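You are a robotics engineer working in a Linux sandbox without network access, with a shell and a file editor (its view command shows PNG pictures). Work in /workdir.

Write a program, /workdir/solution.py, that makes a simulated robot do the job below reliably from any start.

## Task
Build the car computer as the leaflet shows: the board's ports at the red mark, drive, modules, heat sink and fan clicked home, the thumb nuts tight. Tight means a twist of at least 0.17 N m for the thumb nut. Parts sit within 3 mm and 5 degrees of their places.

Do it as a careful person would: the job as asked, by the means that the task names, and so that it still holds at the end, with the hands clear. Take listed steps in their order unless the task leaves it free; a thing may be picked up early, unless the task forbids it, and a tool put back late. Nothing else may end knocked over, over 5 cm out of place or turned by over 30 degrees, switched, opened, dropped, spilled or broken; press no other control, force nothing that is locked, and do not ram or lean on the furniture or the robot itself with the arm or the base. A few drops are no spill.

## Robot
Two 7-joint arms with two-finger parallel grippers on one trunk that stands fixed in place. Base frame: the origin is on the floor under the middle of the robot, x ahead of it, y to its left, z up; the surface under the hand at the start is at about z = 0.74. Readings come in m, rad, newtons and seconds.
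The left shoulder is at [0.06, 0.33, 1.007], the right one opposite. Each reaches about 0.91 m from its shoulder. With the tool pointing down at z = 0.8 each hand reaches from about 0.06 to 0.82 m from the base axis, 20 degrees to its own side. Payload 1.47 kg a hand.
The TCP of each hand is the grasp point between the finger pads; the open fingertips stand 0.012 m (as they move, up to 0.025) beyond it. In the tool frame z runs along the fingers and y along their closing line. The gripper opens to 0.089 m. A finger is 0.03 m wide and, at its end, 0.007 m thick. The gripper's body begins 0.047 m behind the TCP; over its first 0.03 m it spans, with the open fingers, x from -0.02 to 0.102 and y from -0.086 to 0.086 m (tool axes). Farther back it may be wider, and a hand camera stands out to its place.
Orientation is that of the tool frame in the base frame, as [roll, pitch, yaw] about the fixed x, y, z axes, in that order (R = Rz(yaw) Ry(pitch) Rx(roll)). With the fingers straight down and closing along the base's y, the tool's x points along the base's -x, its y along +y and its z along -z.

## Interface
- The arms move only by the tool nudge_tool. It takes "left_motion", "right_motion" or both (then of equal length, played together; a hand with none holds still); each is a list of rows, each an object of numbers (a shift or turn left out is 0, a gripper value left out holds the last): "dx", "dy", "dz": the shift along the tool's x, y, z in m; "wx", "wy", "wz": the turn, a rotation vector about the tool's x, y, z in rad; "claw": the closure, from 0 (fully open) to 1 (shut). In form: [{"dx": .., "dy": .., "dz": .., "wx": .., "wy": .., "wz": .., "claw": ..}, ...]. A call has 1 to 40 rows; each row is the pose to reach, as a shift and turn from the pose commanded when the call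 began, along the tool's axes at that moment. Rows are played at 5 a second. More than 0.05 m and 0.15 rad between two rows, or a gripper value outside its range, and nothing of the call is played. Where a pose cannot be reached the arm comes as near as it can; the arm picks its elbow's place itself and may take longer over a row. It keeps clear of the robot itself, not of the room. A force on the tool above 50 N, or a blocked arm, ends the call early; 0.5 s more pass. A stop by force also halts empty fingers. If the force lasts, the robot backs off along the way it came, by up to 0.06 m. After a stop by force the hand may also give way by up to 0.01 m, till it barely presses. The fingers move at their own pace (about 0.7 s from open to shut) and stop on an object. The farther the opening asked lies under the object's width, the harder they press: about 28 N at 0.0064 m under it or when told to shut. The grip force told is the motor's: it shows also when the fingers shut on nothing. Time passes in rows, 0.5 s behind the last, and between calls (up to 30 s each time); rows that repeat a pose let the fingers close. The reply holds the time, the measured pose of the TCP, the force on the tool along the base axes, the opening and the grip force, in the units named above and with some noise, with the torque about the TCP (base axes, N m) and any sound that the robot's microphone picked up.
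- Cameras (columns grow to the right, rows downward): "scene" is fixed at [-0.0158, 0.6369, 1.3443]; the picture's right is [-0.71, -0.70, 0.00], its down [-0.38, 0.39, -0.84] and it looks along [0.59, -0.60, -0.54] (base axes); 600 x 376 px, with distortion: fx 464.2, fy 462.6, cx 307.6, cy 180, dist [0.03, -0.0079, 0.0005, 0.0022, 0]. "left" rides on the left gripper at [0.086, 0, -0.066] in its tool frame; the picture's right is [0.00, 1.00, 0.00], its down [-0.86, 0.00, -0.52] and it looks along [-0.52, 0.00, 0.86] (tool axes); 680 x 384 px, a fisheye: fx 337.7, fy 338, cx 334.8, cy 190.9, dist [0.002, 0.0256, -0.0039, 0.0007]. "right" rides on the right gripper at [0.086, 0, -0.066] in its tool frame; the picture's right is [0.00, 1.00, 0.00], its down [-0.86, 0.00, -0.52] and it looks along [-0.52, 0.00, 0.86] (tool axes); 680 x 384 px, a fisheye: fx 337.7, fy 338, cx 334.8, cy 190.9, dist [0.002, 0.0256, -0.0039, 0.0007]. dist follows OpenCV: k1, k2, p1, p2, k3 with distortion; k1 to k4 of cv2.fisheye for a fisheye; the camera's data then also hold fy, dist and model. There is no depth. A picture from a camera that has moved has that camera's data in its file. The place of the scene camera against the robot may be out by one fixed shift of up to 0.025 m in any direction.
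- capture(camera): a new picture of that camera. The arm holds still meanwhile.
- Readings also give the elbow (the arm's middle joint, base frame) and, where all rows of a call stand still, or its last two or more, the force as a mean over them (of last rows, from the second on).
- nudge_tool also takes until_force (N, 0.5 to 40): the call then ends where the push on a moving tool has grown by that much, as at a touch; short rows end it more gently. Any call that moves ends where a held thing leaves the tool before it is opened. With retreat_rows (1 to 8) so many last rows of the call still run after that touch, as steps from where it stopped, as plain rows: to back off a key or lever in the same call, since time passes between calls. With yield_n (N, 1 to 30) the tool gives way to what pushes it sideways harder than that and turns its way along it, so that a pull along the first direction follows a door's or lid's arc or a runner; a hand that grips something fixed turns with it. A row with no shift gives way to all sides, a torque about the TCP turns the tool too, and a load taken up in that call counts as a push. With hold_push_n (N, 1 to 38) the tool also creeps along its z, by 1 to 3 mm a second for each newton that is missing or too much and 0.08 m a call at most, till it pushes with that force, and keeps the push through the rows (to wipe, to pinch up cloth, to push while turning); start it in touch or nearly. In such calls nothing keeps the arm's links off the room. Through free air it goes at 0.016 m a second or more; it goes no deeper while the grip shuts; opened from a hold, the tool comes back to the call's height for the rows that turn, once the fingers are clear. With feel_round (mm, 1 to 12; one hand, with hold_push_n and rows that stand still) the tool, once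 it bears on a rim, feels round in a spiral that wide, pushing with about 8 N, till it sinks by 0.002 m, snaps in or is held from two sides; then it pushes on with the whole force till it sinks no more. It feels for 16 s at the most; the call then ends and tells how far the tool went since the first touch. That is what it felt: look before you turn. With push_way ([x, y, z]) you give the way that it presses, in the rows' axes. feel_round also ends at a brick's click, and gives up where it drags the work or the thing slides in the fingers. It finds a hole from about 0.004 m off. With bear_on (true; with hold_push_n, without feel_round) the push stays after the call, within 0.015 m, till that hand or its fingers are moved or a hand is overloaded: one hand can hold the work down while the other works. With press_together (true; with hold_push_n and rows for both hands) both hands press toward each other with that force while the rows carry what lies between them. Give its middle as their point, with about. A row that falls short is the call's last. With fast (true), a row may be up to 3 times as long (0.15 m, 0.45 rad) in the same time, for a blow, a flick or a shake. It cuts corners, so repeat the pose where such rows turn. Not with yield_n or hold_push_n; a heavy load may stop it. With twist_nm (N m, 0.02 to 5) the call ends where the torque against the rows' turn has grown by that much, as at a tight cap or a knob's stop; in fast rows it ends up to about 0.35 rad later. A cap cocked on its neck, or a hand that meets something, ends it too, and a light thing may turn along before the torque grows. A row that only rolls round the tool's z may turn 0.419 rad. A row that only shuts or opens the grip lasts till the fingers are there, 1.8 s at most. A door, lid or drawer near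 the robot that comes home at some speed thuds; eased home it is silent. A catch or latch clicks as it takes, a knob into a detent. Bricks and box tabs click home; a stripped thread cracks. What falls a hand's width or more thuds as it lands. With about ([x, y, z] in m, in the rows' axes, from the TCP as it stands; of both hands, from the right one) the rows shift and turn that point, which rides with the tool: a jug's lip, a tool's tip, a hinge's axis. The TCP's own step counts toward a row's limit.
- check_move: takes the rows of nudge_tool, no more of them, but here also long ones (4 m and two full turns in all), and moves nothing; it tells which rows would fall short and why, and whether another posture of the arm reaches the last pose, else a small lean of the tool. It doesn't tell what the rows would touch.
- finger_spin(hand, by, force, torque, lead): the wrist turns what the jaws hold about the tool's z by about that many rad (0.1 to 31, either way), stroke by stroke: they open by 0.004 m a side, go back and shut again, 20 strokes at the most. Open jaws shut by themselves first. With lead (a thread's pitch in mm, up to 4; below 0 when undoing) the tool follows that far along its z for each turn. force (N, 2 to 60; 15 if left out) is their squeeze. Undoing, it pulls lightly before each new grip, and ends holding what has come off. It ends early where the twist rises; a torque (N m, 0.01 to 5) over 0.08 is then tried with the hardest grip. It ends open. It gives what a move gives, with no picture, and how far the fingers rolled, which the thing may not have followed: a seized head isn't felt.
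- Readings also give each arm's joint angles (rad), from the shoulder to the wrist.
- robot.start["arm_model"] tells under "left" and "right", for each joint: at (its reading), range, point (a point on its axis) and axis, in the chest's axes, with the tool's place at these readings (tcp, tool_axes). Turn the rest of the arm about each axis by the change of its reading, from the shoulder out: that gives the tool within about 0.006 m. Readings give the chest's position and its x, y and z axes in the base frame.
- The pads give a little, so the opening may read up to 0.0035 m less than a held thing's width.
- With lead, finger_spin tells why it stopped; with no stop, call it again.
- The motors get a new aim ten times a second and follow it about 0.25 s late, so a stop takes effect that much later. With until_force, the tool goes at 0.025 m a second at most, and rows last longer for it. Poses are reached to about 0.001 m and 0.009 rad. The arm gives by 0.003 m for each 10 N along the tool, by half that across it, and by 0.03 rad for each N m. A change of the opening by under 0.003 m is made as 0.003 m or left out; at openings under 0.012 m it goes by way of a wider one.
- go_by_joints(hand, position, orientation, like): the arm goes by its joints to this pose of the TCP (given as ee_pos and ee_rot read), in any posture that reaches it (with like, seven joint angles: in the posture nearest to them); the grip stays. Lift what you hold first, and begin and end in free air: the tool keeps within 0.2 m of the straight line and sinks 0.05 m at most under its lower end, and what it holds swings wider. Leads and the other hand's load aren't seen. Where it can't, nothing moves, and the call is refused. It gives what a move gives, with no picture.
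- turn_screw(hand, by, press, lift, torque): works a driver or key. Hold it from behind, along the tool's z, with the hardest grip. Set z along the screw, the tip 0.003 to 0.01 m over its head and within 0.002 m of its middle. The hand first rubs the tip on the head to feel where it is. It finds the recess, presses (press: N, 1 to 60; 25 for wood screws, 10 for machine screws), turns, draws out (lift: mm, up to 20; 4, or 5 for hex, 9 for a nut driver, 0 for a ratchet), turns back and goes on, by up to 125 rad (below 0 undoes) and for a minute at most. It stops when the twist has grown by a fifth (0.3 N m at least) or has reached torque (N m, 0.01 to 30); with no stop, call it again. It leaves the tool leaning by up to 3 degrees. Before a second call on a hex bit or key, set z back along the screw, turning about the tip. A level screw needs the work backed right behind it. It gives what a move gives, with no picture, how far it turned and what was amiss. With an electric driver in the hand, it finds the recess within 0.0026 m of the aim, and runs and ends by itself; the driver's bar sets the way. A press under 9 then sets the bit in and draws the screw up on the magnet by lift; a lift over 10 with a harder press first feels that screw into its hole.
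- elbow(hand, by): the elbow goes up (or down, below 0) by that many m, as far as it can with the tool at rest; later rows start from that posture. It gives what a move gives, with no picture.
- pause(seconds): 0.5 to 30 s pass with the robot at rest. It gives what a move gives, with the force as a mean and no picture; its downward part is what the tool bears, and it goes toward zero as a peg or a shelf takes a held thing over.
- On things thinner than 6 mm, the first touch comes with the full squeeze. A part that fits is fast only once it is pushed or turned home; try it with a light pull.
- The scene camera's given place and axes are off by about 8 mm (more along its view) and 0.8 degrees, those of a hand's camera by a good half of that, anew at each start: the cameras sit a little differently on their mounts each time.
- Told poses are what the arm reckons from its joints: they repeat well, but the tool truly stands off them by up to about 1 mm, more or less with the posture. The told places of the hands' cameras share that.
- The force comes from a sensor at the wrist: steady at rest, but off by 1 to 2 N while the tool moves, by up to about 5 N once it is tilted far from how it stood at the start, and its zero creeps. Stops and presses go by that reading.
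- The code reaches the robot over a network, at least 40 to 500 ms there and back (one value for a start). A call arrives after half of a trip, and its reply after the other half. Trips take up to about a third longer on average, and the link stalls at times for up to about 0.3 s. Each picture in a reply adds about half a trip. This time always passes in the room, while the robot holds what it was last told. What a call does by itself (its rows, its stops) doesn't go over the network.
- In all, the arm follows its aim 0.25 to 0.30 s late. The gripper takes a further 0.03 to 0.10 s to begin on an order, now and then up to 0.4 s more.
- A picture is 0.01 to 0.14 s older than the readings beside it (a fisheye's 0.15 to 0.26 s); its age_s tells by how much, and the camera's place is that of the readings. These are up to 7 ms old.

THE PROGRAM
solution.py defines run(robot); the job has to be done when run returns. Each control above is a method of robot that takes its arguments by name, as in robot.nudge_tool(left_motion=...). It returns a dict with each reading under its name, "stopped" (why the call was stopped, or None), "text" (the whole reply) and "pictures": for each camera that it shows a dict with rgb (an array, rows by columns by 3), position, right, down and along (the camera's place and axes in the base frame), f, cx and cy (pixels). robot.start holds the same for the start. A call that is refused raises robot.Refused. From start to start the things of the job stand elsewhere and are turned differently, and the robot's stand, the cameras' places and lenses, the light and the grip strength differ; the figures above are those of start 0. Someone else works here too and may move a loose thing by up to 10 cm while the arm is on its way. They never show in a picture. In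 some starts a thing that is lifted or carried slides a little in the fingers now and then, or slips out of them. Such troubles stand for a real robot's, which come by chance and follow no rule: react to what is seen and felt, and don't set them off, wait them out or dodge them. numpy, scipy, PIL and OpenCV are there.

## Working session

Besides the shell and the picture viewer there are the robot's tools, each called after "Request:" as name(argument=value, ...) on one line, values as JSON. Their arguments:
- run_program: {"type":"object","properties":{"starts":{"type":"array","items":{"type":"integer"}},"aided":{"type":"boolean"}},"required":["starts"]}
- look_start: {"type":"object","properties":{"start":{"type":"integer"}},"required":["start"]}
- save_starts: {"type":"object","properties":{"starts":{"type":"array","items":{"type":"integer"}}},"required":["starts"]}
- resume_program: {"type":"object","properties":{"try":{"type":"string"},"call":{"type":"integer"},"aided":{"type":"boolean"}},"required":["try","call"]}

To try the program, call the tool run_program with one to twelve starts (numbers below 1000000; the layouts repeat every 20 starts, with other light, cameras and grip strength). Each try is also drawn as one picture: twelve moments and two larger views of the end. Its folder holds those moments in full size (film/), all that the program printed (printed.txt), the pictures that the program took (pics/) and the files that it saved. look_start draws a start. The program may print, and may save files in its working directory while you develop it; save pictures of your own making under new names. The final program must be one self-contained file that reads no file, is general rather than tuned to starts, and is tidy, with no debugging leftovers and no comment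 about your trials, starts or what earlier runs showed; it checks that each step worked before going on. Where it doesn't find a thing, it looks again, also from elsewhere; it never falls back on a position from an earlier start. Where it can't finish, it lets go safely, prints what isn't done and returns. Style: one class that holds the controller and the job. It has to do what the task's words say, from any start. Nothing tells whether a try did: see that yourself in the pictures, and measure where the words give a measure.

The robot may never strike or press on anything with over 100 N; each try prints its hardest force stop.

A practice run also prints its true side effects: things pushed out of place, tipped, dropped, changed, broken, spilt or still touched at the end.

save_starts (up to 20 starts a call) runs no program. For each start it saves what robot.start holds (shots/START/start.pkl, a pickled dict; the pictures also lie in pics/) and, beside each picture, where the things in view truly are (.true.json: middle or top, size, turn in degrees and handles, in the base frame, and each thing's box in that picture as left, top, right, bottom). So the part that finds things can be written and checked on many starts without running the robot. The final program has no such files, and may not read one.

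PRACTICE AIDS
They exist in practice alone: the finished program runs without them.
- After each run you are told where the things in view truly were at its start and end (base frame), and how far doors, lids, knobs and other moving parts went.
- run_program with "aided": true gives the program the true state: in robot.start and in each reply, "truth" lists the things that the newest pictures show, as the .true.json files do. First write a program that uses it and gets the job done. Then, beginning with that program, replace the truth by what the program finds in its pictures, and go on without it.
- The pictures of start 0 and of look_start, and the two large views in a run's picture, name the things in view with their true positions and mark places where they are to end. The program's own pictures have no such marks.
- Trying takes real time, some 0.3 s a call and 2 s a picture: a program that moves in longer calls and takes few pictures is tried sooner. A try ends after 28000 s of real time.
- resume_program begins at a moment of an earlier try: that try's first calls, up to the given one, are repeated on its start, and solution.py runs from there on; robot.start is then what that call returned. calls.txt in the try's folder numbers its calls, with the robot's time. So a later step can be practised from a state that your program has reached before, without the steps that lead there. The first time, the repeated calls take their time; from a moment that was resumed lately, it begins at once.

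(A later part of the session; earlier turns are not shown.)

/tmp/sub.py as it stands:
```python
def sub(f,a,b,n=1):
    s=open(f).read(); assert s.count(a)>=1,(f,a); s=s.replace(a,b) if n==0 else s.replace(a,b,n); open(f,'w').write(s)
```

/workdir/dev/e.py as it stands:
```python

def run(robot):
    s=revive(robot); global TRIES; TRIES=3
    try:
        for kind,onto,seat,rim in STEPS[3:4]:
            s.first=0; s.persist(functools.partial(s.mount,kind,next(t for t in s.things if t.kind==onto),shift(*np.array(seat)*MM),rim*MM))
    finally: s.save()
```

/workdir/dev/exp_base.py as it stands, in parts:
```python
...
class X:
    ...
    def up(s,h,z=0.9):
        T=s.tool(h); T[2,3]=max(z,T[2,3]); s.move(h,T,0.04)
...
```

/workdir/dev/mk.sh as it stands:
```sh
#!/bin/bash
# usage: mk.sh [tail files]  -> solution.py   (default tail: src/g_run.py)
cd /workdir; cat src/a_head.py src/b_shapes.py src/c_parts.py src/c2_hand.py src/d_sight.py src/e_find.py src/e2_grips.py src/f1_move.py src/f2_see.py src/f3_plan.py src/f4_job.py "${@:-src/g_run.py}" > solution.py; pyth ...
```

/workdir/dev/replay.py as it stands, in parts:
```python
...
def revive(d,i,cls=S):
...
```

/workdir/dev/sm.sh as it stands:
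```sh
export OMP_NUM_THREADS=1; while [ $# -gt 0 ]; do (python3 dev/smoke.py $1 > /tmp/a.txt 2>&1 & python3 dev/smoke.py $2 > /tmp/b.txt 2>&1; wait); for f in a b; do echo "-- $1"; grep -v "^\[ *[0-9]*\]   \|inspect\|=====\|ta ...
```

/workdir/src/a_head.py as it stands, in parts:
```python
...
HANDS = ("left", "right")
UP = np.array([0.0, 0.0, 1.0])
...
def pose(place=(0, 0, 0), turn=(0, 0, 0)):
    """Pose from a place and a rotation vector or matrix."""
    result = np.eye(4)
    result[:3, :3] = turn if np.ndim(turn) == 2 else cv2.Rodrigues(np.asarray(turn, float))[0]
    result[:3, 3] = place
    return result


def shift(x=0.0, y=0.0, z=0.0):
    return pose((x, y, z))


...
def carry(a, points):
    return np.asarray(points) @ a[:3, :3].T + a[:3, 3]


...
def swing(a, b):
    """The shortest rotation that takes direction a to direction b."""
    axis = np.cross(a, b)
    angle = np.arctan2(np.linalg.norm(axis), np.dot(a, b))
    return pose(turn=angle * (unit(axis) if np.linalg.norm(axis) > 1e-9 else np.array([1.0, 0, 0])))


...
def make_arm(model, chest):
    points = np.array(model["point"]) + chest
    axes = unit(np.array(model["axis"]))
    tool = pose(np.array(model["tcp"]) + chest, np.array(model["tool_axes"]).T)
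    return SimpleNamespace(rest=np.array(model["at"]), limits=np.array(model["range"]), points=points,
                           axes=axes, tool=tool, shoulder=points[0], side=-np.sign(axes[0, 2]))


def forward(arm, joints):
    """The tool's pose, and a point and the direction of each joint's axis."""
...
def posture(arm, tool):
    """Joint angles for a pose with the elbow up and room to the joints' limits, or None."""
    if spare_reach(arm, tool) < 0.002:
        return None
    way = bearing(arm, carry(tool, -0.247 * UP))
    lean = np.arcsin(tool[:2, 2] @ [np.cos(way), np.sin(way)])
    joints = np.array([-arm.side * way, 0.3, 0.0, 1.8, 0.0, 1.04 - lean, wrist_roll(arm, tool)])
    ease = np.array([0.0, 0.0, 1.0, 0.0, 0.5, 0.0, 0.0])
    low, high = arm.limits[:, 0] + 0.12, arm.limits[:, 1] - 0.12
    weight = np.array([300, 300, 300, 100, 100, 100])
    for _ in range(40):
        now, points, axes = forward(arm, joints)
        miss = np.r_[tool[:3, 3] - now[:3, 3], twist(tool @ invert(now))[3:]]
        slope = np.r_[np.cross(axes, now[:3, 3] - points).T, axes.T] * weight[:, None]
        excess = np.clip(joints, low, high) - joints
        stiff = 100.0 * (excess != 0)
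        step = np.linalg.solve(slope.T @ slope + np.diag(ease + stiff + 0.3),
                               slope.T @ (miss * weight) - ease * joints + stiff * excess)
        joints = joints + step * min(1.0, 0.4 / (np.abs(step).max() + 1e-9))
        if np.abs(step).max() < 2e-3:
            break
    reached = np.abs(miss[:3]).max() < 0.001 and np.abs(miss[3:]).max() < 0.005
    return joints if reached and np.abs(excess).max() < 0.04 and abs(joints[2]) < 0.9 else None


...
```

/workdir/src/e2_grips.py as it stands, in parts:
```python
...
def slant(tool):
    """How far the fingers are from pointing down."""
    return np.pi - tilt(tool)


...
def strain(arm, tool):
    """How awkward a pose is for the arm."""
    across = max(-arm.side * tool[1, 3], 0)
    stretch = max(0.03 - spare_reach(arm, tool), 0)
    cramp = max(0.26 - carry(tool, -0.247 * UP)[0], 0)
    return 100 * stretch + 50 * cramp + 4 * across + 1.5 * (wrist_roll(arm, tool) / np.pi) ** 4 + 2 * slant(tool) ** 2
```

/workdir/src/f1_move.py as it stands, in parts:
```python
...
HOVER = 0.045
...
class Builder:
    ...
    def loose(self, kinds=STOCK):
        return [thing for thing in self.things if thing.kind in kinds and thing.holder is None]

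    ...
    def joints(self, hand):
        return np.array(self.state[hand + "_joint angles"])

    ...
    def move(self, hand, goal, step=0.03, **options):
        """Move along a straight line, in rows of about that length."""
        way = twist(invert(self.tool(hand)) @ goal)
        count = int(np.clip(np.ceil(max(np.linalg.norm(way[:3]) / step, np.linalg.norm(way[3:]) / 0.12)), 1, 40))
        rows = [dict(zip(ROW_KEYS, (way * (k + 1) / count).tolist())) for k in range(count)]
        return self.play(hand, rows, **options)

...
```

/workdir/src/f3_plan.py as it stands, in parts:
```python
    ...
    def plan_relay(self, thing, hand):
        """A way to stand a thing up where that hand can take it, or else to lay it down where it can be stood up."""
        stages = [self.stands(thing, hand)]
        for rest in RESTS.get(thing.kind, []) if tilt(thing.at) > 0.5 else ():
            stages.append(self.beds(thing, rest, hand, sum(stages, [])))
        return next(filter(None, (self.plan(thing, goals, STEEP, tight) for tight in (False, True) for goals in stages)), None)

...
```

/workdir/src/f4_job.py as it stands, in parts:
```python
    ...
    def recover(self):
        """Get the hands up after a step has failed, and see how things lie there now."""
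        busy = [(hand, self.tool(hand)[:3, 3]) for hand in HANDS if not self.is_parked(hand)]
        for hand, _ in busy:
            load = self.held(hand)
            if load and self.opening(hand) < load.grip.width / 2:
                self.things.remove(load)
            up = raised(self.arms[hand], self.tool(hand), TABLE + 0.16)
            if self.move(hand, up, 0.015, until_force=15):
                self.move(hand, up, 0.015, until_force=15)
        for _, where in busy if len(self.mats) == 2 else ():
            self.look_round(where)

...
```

Request:
resume_program(try="014_start53", call=201, aided=true)

```text
start 53: the program ran to its end; ended at 504 s after 101 calls; force stops 0; side effects: none; picture: runs/017_start53/film.png
truly, at the start (base frame, m): computer chassis middle [0.505, 0.039, 0.784], turned -168.0 degrees; main board middle [0.592, 0.354, 0.766], turned -35.0 degrees; clear cover middle [0.622, -0.218, 0.768], turned -86.0 degrees; red spacer middle [0.575, -0.121, 0.769], turned 166.0 degrees; red spacer middle [0.526, -0.206, 0.769], turned 77.0 degrees; red spacer middle [0.514, -0.237, 0.769], turned 53.0 degrees; red spacer middle [0.456, -0.28, 0.769], turned -138.0 degrees; disk drive middle [0.443, 0.38, 0.753], turned -91.0 degrees; heat sink middle [0.44, 0.282, 0.757], turned -91.0 degrees; cooling fan middle [0.467, 0.202, 0.754], turned -160.0 degrees; memory module middle [0.589, 0.213, 0.763], turned -91.0 degrees; power module middle [0.512, 0.21, 0.764], turned -91.0 degrees; thumb nut middle [0.401, -0.117, 0.755], turned 38.0 degrees; thumb nut middle [0.376, -0.187, 0.752], turned 90.0 degrees; thumb nut middle [0.344, -0.237, 0.747], turned 66.0 degrees; thumb nut middle [0.333, -0.356,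 0.747], turned -42.0 degrees
truly, at the end (base frame, m): computer chassis middle [0.503, 0.04, 0.784], turned -168.0 degrees; main board middle [0.504, 0.04, 0.778], turned -168.0 degrees; clear cover middle [0.622, -0.218, 0.768], turned -86.0 degrees; red spacer middle [0.575, -0.121, 0.769], turned 166.0 degrees; red spacer middle [0.526, -0.206, 0.769], turned 77.0 degrees; red spacer middle [0.514, -0.237, 0.769], turned 53.0 degrees; red spacer middle [0.456, -0.28, 0.769], turned -138.0 degrees; heat sink middle [0.44, 0.282, 0.757], turned -91.0 degrees; cooling fan middle [0.467, 0.202, 0.754], turned -161.0 degrees; memory module middle [0.358, 0.027, 0.742], turned -45.0 degrees; power module middle [0.5, 0.084, 0.787], turned 11.0 degrees; thumb nut middle [0.401, -0.117, 0.755], turned 38.0 degrees; thumb nut middle [0.376, -0.187, 0.752], turned 90.0 degrees; thumb nut middle [0.344, -0.237, 0.747], turned 66.0 degrees; thumb nut middle [0.333, -0.356, 0.747], turned -42.0 degrees; spacer board middle [0.52, -0.225, 0.748], turned -90.0 degrees
```

```bash
cd /workdir && grep -v hardest runs/017_start53/dev.txt | cut -c1-200
```

```text
[ 336] ===== memory try 0 call 0
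[ 336] inspect memory v 0
[ 349]   find memory 0.63(0.69)[558 231 757]<[-1 -1  1] y0 t102/102> | rest [0.47, 0.46]
[ 349] take memory left c6.0 w68 d3 slant 6/11 open 82/82 v2
[ 376]   last 0.73/191 [-0.5 -0.2 -0.  -0.  -0.2 -0.1] <[ 0 -1  1] y-0 t102/102> w 67.6
[ 378] put [368.1  15.4 742. ] t90
[ 386]   load 0.30/0.00/191  [-0.4  0.2 -0.3 -0.4 -1.   0.3] <[-1  0  1] y-6 t89/88>
[ 392] inspect memory v 4
[ 410]   find memory 0.71(0.84)[357  27 743]<[-1  0  1] y-2 t90/90> | rest [0.47, 0.47]
[ 410] take memory left c11.9 w68 d3 slant 56/34 open 82/82 v6
[ 424]     ! 49 nudge_tool left hand out of reach, approached as far as the arm can: row 6 (row 6: the arm would meet the robot's body; short by 0.008 m and 0.0 rad)
[ 426]     ! 51 nudge_tool left hand out of reach, approached as far as the arm can: row 1 (row 1: the arm would meet the robot's body; short by 0.01 m and 0.0 rad)
[ 428]     ! 54 nudge_tool left hand out of reach, approached as far as the arm can: row 1 (row 1: the arm would meet the robot's body; short by 0.025 m and 0.0 rad)
[ 429]     ! 55 nudge_tool left hand out of reach, approached as far as the arm can: row 1 (row 1: the arm would meet the robot's body; short by 0.025 m and 0.0 rad)
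[ 430]     ! 56 nudge_tool left hand out of reach, approached as far as the arm can: row 1 (row 1: the arm would meet the robot's body; short by 0.025 m and 0.0 rad)
[ 431]     ! 57 nudge_tool left hand out of reach, approached as far as the arm can: row 1 (row 1: the arm would meet the robot's body; short by 0.025 m and 0.0 rad)
[ 432]     ! 58 nudge_tool left hand out of reach, approached as far as the arm can: row 1 (row 1: the arm would meet the robot's body; short by 0.025 m and 0.0 rad)
[ 433]     ! 59 nudge_tool left hand out of reach, approached as far as the arm can: row 1 (row 1: the arm would meet the robot's body; short by 0.01 m and 0.0 rad)
[ 436]   last 0.86/191 [-0.7 -0.1  1.2  0.1  0.1 -0.1] <[-1  0  1] y1 t91/90> w 81.9
[ 436] TROUBLE  the fingers have missed the memory
[ 437] look_round [315.3  68.  941.1] v 7
[ 450]   chassis [504.   41.2 739.7] -168.2 <[1 1] y-0 t0/0>
[ 450] ===== memory try 1 call 71
[ 450] inspect memory v 10
[ 471]   find memory 0.72(0.84)[357  27 743]<[-1  0  1] y1 t90/90> | rest [0.48, 0.48]
[ 471] take memory left c12.9 w68 d3 slant 56/34 open 82/82 v12
[ 486]     ! 85 nudge_tool left hand out of reach, approached as far as the arm can: row 6 (row 6: the arm would meet the robot's body; short by 0.008 m and 0.0 rad)
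[ 488]     ! 87 nudge_tool left hand out of reach, approached as far as the arm can: row 1 (row 1: the arm would meet the robot's body; short by 0.009 m and 0.0 rad)
[ 490]     ! 90 nudge_tool left hand out of reach, approached as far as the arm can: row 1 (row 1: the arm would meet the robot's body; short by 0.025 m and 0.0 rad)
[ 491]     ! 91 nudge_tool left hand out of reach, approached as far as the arm can: row 1 (row 1: the arm would meet the robot's body; short by 0.025 m and 0.0 rad)
[ 492]     ! 92 nudge_tool left hand out of reach, approached as far as the arm can: row 1 (row 1: the arm would meet the robot's body; short by 0.025 m and 0.0 rad)
[ 493]     ! 93 nudge_tool left hand out of reach, approached as far as the arm can: row 1 (row 1: the arm would meet the robot's body; short by 0.025 m and 0.0 rad)
[ 494]     ! 94 nudge_tool left hand out of reach, approached as far as the arm can: row 1 (row 1: the arm would meet the robot's body; short by 0.025 m and 0.0 rad)
[ 495]     ! 95 nudge_tool left hand out of reach, approached as far as the arm can: row 1 (row 1: the arm would meet the robot's body; short by 0.01 m and 0.0 rad)
[ 498]   last 0.85/191 [-0.4 -0.1  1.1 -0.1  0.  -0. ] <[-1  0  1] y1 t91/90> w 81.7
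[ 498] TROUBLE  the fingers have missed the memory
[ 499] look_round [315.6  68.5 940.6] v 13
[ 499] TROUBLE in recover go_by_joints was refused: it found no way there; nothing moved
[ 499] SKIP memory
```

```bash
cd /workdir && ls runs/017_start53/film; sed -n 240,256p runs/017_start53/calls.txt | cut -c1-100; python3 -c "
import cv2,glob
F=sorted(glob.glob('runs/017_start53/film/*')); print([cv2.imread(f).shape for f in F][-3:])"
```

```text
00_0s.png
01_25s.png
02_43s.png
03_68s.png
04_117s.png
05_147s.png
06_178s.png
07_221s.png
08_276s.png
09_347s.png
10_407s.png
11_504s.png
240 401.0 s nudge_tool
241 401.1 s capture
242 402.4 s nudge_tool
243 406.6 s go_by_joints
244 408.8 s nudge_tool
245 409.7 s nudge_tool
246 409.9 s capture
247 417.3 s nudge_tool
248 418.9 s nudge_tool
249 421.5 s go_by_joints
250 424.3 s nudge_tool
251 425.4 s nudge_tool
252 426.4 s nudge_tool
253 427.3 s nudge_tool
254 427.4 s capture
255 428.5 s nudge_tool
256 429.4 s nudge_tool
[(400, 640, 3), (400, 640, 3), (400, 640, 3)]
```

View /workdir/runs/017_start53/film.png

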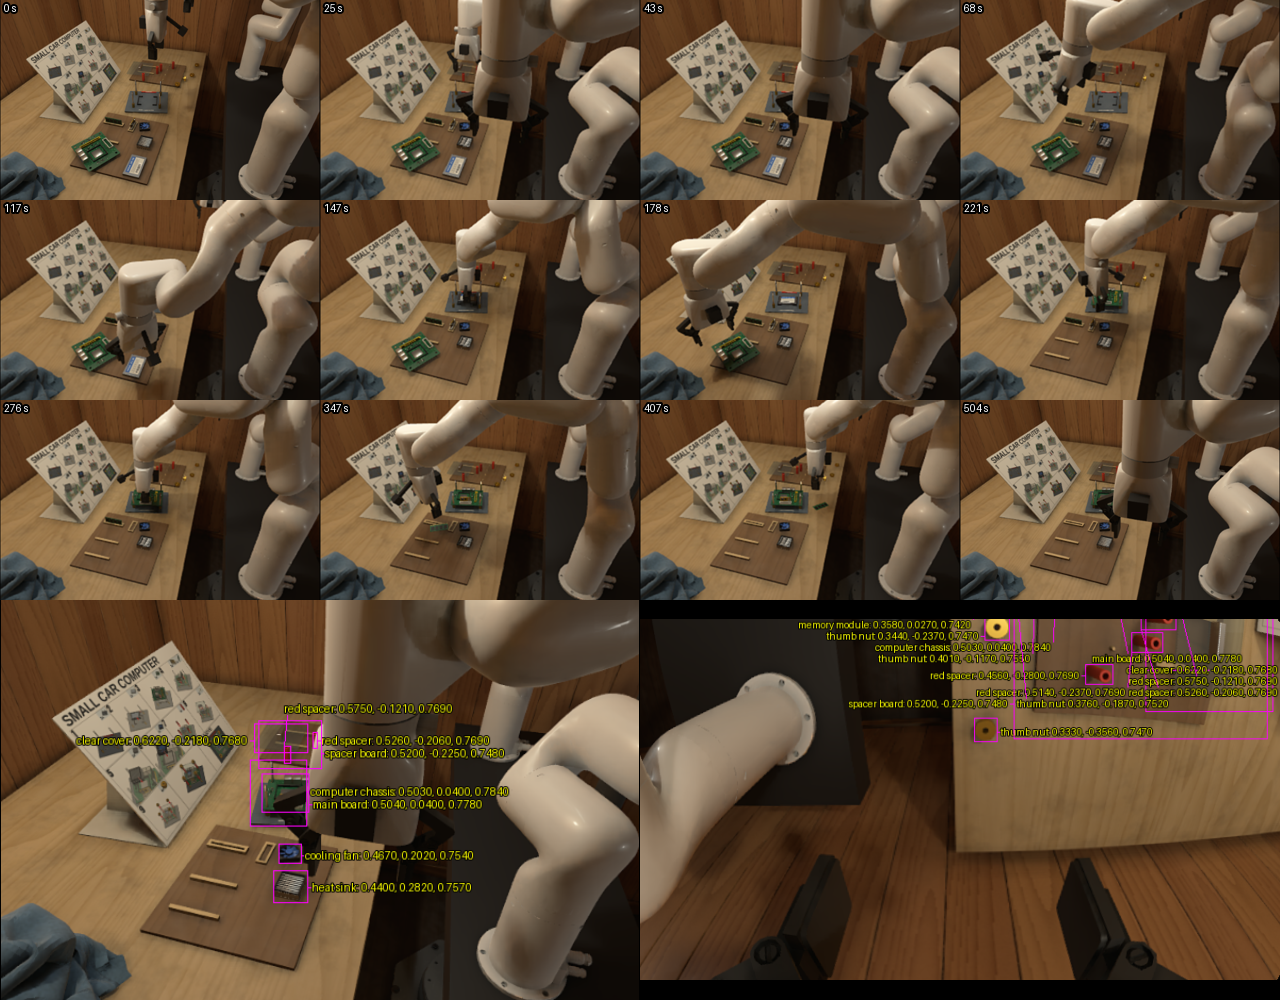

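```bash
cd /workdir && cat > /tmp/d.py <<'EOF'
exec(open('dev/dims.py').read()); import glob
st=pickle.load(open('shots/0/start.pkl','rb')); A={h:make_arm(st['arm_model'][h],np.array(st['chest position'])) for h in HANDS}; print(A['left'].limits.T)
R=[]
for d in glob.glob('runs/01[147]_*/log.pkl'):
    L=pickle.load(open(d,'rb'))
    for v in L['views']:
        a=A[v['hand']]; w=carry(v['tool'],-0.247*UP)
        if np.hypot(*(w-a.shoulder)[:2])>0.3: continue
        q=posture(a,v['tool'])
        if q is None: print('none',d,v['tag']); continue
        _,P,ax=forward(a,q); r=np.hypot(*(P-a.shoulder)[:,:2].T)
        R.append((min(r[4:]),np.r_[r[4:],np.hypot(*(w-a.shoulder)[:2]),P[5,2]],q,v['hand'],v['tag'],d[5:16]))
np.set_printoptions(precision=3)
for r in sorted(R,key=lambda r:r[0])[:14]: print(r[1],r[2].round(1),*r[3:])
EOF
python3 /tmp/d.py
```

```text
[[-3.05 -2.02 -3.05 -0.05 -3.05 -1.66 -3.05]
 [ 3.05  2.06  3.05  3.16  3.05  3.11  3.05]]
none runs/017_start53/log.pkl take memory
none runs/017_start53/log.pkl take memory
[0.165 0.165 0.288 0.207 0.895] [ 0.3  0.5  0.   2.9 -0.  -1.2 -0. ] right put 014_start41
[0.167 0.167 0.271 0.22  0.971] [-0.3 -0.  -0.   3.  -0.6 -0.5  0.1] right take spacer 014_start54
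[0.168 0.168 0.265 0.235 1.025] [ 0.1 -0.4  0.4  3.  -0.5  0.1  1. ] right take nut 014_start53
[0.169 0.169 0.266 0.243 1.191] [-0.1 -0.8 -0.   2.8  0.1  1.  -0.3] right survey 014_start53
[0.174 0.174 0.25  0.25  1.076] [ 0.4 -0.5 -0.   3.   0.   0.7 -0.1] right take spacer 014_start59
[0.175 0.175 0.25  0.251 1.09 ] [ 0.5 -0.6  0.   3.  -0.1  0.8 -1.4] right inspect spacer 014_start59
[0.178 0.178 0.252 0.254 1.091] [ 0.3 -0.6 -0.   2.9  0.1  0.8  1.3] right inspect spacer 014_start59
[0.179 0.179 0.277 0.253 1.19 ] [ 0.  -0.8 -0.   2.7  0.   0.9 -0.1] left survey 011_start27
[0.18  0.18  0.277 0.254 1.191] [-0.  -0.8 -0.   2.7  0.   0.9 -0.2] left survey 011_start27
[0.18  0.18  0.277 0.254 1.191] [-0.  -0.8 -0.   2.7  0.   0.9 -0.2] left survey 011_start27
[0.18  0.18  0.278 0.254 1.19 ] [-0.  -0.8 -0.   2.7  0.   0.9 -0.2] left survey 011_start27
[0.18  0.18  0.278 0.254 1.191] [-0.  -0.8 -0.   2.7  0.   0.9 -0.2] left survey 011_start27
[0.185 0.185 0.27  0.261 1.084] [-0.  -0.5 -0.1  2.9  0.1  0.6 -1. ] left inspect memory 011_start27
[0.185 0.185 0.27  0.261 1.096] [-0.  -0.6 -0.1  2.9  0.1  0.7 -0.9] left inspect memory 011_start27
```

```bash
cd /workdir && cat > /tmp/d.py <<'EOF'
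exec(open('dev/replay.py').read()); np.set_printoptions(precision=3)
s=revive('runs/017_start53',5); t=s.loose(['memory'])[0]; p=s.plan_relay(t,'left'); a=s.arms[p.hand]; T=p.grip.start@p.grip.hold
for X in (T,T@shift(z=-HOVER),shift(z=.02)@T@shift(z=-HOVER)):
    q=posture(a,X); _,P,ax=forward(a,q); print(X[:3,3],q,np.hypot(*(P-a.shoulder)[:,:2].T),P[5,2])
EOF
python3 /tmp/d.py
```

```text
[0.342 0.041 0.763] [ 0.812  0.786 -0.002  2.832  0.021 -1.458  0.013] [0.    0.    0.207 0.244 0.156 0.156 0.279] 0.8370024929725112
[0.316 0.068 0.788] [ 0.816  0.711 -0.001  2.979  0.025 -1.529  0.016] [0.    0.    0.191 0.231 0.119 0.119 0.242] 0.8620058834744787
[0.316 0.068 0.808] [ 0.82   0.585 -0.003  3.029  0.026 -1.454  0.016] [0.    0.    0.162 0.206 0.119 0.119 0.242] 0.8820059194598362
```

```bash
cd /workdir && cat > /tmp/p.py <<'EOF'
exec(open('dev/sub.py').read())
f='src/a_head.py'
sub(f,'''    return joints if reached and np.abs(excess).max() < 0.04 and abs(joints[2]) < 0.9 else None''','''    off_column = np.linalg.norm((points[5] - arm.shoulder)[:2]) > 0.158
    return joints if reached and off_column and np.abs(excess).max() < 0.04 and abs(joints[2]) < 0.9 else None''')
sub(f,'"""Joint angles for a pose with the elbow up and room to the joints\' limits, or None."""','"""Joint angles for a pose with the elbow up and room to the joints\' limits and to the arm\'s own column, or None."""')
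f='src/e2_grips.py'
sub(f,'''    cramp = max(0.26 - carry(tool, -0.247 * UP)[0], 0)
    return 100 * stretch + 50 * cramp''','''    cramp = max(0.26 - carry(tool, -0.247 * UP)[0], 0)
    return 100 * stretch + 30 * cramp''')
f='src/f4_job.py'
sub(f,'''                self.move(hand, up, 0.015, until_force=15)
''','''                self.move(hand, up, 0.015, until_force=15)
            if slant(up) > 0.5:
                self.move(hand, pose(up[:3, 3] + 0.04 * UP, (swing(up[:3, 2], -UP) @ up)[:3, :3]))
''')
EOF
python3 /tmp/p.py; dev/mk.sh dev/log.py dev/state.py dev/e.py
```

```text
(no output)
```

Request:
resume_program(try="014_start53", call=201, aided=true)

```text
start 53: the program ran to its end; ended at 527 s after 111 calls; force stops 0; side effects: none; picture: runs/018_start53/film.png
truly, at the start (base frame, m): computer chassis middle [0.505, 0.039, 0.784], turned -168.0 degrees; main board middle [0.592, 0.354, 0.766], turned -35.0 degrees; clear cover middle [0.622, -0.218, 0.768], turned -86.0 degrees; red spacer middle [0.575, -0.121, 0.769], turned 166.0 degrees; red spacer middle [0.526, -0.206, 0.769], turned 77.0 degrees; red spacer middle [0.514, -0.237, 0.769], turned 53.0 degrees; red spacer middle [0.456, -0.28, 0.769], turned -138.0 degrees; disk drive middle [0.443, 0.38, 0.753], turned -91.0 degrees; heat sink middle [0.44, 0.282, 0.757], turned -91.0 degrees; cooling fan middle [0.467, 0.202, 0.754], turned -160.0 degrees; memory module middle [0.589, 0.213, 0.763], turned -91.0 degrees; power module middle [0.512, 0.21, 0.764], turned -91.0 degrees; thumb nut middle [0.401, -0.117, 0.755], turned 38.0 degrees; thumb nut middle [0.376, -0.187, 0.752], turned 90.0 degrees; thumb nut middle [0.344, -0.237, 0.747], turned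 66.0 degrees; thumb nut middle [0.333, -0.356, 0.747], turned -42.0 degrees
truly, at the end (base frame, m): computer chassis middle [0.503, 0.04, 0.784], turned -168.0 degrees; main board middle [0.504, 0.041, 0.778], turned -168.0 degrees; clear cover middle [0.622, -0.218, 0.768], turned -86.0 degrees; red spacer middle [0.575, -0.121, 0.769], turned 166.0 degrees; red spacer middle [0.526, -0.206, 0.769], turned 77.0 degrees; red spacer middle [0.514, -0.237, 0.769], turned 53.0 degrees; red spacer middle [0.456, -0.28, 0.769], turned -138.0 degrees; heat sink middle [0.44, 0.282, 0.757], turned -91.0 degrees; cooling fan middle [0.467, 0.203, 0.754], turned -160.0 degrees; memory module middle [0.469, 0.033, 0.786], turned 12.0 degrees; power module middle [0.5, 0.085, 0.787], turned 12.0 degrees; thumb nut middle [0.401, -0.117, 0.755], turned 38.0 degrees; thumb nut middle [0.376, -0.187, 0.752], turned 90.0 degrees; thumb nut middle [0.344, -0.237, 0.747], turned 66.0 degrees; thumb nut middle [0.333, -0.356, 0.747], turned -42.0 degrees; large parts board middle [0.515, 0.29, 0.748], turned -91.0 degrees
```

```bash
cd /workdir; grep -v hardest runs/018_start53/dev.txt | cut -c1-200
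```

```text
[ 336] ===== memory try 0 call 0
[ 336] inspect memory v 0
[ 349]   find memory 0.62(0.68)[558 231 757]<[-1 -1  1] y-0 t102/102> | rest [0.47, 0.47]
[ 349] take memory left c6.0 w68 d3 slant 6/11 open 82/82 v2
[ 370]   last 0.73/191 [-0.3 -0.3  0.  -0.1 -0.1 -0.1] <[ 0 -1  1] y-0 t102/102> w 67.6
[ 372] put [368.1  15.4 742. ] t90
[ 382]   load 0.57/0.00/191  [-0.2  0.  -0.  -0.2 -0.7  0.2] <[-1 -1  1] y2 t89/89>
[ 388] inspect memory v 4
[ 405]   find memory 0.80(0.87)[354  10 743]<[ 0 -1  1] y20 t90/90> | rest [0.53, 0.53]
[ 405] take memory left c10.6 w68 d2 slant 34/56 open 82/82 v6
[ 427]   last 0.67/191 [ 0.3  0.4 -0.8  0.  -0.2  0.1] <[ 0 -1  1] y20 t90/90> w 67.6
[ 440]   load 0.63/0.00/171  [-0.1  0.   0.   0.1  0.9 -0. ] <[-1  0  1] y-0 t1/1>
[ 440]   base v7 0.91/358 [ 0.   0.5 -0.1 -0.1] 
[ 445]   load 0.51/0.00/171  [ 0.1  0.   0.1 -0.1  0.2  0.1] <[-1  1  1] y-0 t0/1>
[ 445]   base v8 0.73/302 [ 0.2  0.1  0.4 -0.1] 
[ 452]     down [ 0.6 -0.   1.1] F [-1.4 -0.2  1.7] M [ 10 -10  17]
[ 454] inspect memory v 9
[ 470]   find memory 0.38(0.50)[587 213 762]<[-1 -1 -1] y0 t0/1> | rest [0.27, 0.26]
[ 470] take memory left c0.0 w4 d15 slant 0/0 open 18/18 v11
[ 490]   last 0.62/112 [ 0.1  0.1 -0.  -0.  -0.1 -0.2] <[-1 -1 -1] y0 t0/1> w 3.6
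[ 499]   load 0.49/0.00/59  [-0.1 -0.1 -0.1  0.1  0.2 -0.2] <[ 0  0 -1] y0 t1/0>
[ 499]   base v12 0.71/649 [-0.4  0.2  0.6 -0. ] <[0 0 1] y-0 t0/0>
[ 504]   load 0.49/0.00/59  [ 0.   0.   0.  -0.1 -0.   0.1] <[-1  1 -1] y-0 t0/1>
[ 504]   base v13 0.64/536 [ 0.   0.2  0.2 -0.2] <[0 0 1] y-0 t0/0>
[ 506]     down [-0.1  0.3  3.8] F [-0.1 -0.2  0.1] M [ 2 -5 -2]
[ 522]     ! 108 nudge_tool the left tool went since the first touch: [-0.0008, 0.0009, -0.0059] | heard: snap | stopped in row 3 (left hand): it sank and bears again, or is held from two sides; the c
[ 522]     feel [-0.7  1.1 -2.4] F [-1.1  0.4  2.8] M [ 7 -6  0]
[ 525]     push 1.0 r0.0 [ 0.   0.8 -2.1] F [-0.7  0.2  1.4] M [13 -1 -2]
```

```bash
cd /workdir && bash dev/sm.sh 22 24 28 30 2>&1 | grep -v "take\|put" | cut -c1-130; dev/mk.sh dev/log.py dev/drop.py && rm -rf old/src_run019 && cp -r src old/src_run019
```

```text
-- 22
[   2] look_round [ 359.3 -155.2 1085.3] v 0
[ 425] TROUBLE  there is no free way for the arm
[ 426] look_round [ 305.2 -219.4  870. ] v 83
[ 437] TROUBLE  there is no free way for the arm
[ 438] look_round [ 305.2 -219.4  870. ] v 87
[ 449] TROUBLE  there is no free way for the arm
[ 450] look_round [ 305.2 -219.4  870. ] v 91
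[ 461] TROUBLE  there is no free way for the arm
[ 462] look_round [ 305.2 -219.4  870. ] v 95
[ 473] TROUBLE  there is no free way for the arm
[ 473] SKIP nut
-- 24
[   2] look_round [ 346.4 -182.7 1111.7] v 0
-- 28
[ 283] look_round [ 570.  -175.2  749. ] v 49
[ 291] look_round [642.   77.6 787. ] v 52
[ 301] look_round [565.2 334.3 749. ] v 55
[ 307] look_round [565.2 604.3 749. ] v 58
[ 313] look_round [ 670.  -275.2  749. ] v 61
[ 322] look_round [715.2 434.3 749. ] v 64
[ 331] TROUBLE  no spacer is to be seen
[ 332] look_round [662.8 368.3 956. ] v 67
[ 338] look_round [ 570.  -175.2  749. ] v 70
[ 347] look_round [642.   77.6 787. ] v 73
[ 356] look_round [565.2 334.3 749. ] v 76
[ 362] look_round [565.2 604.3 749. ] v 79
[ 368] look_round [ 670.  -275.2  749. ] v 82
[ 377] look_round [715.2 434.3 749. ] v 85
-- 30
[   2] look_round [ 356.6 -162.2 1103.7] v 0
```

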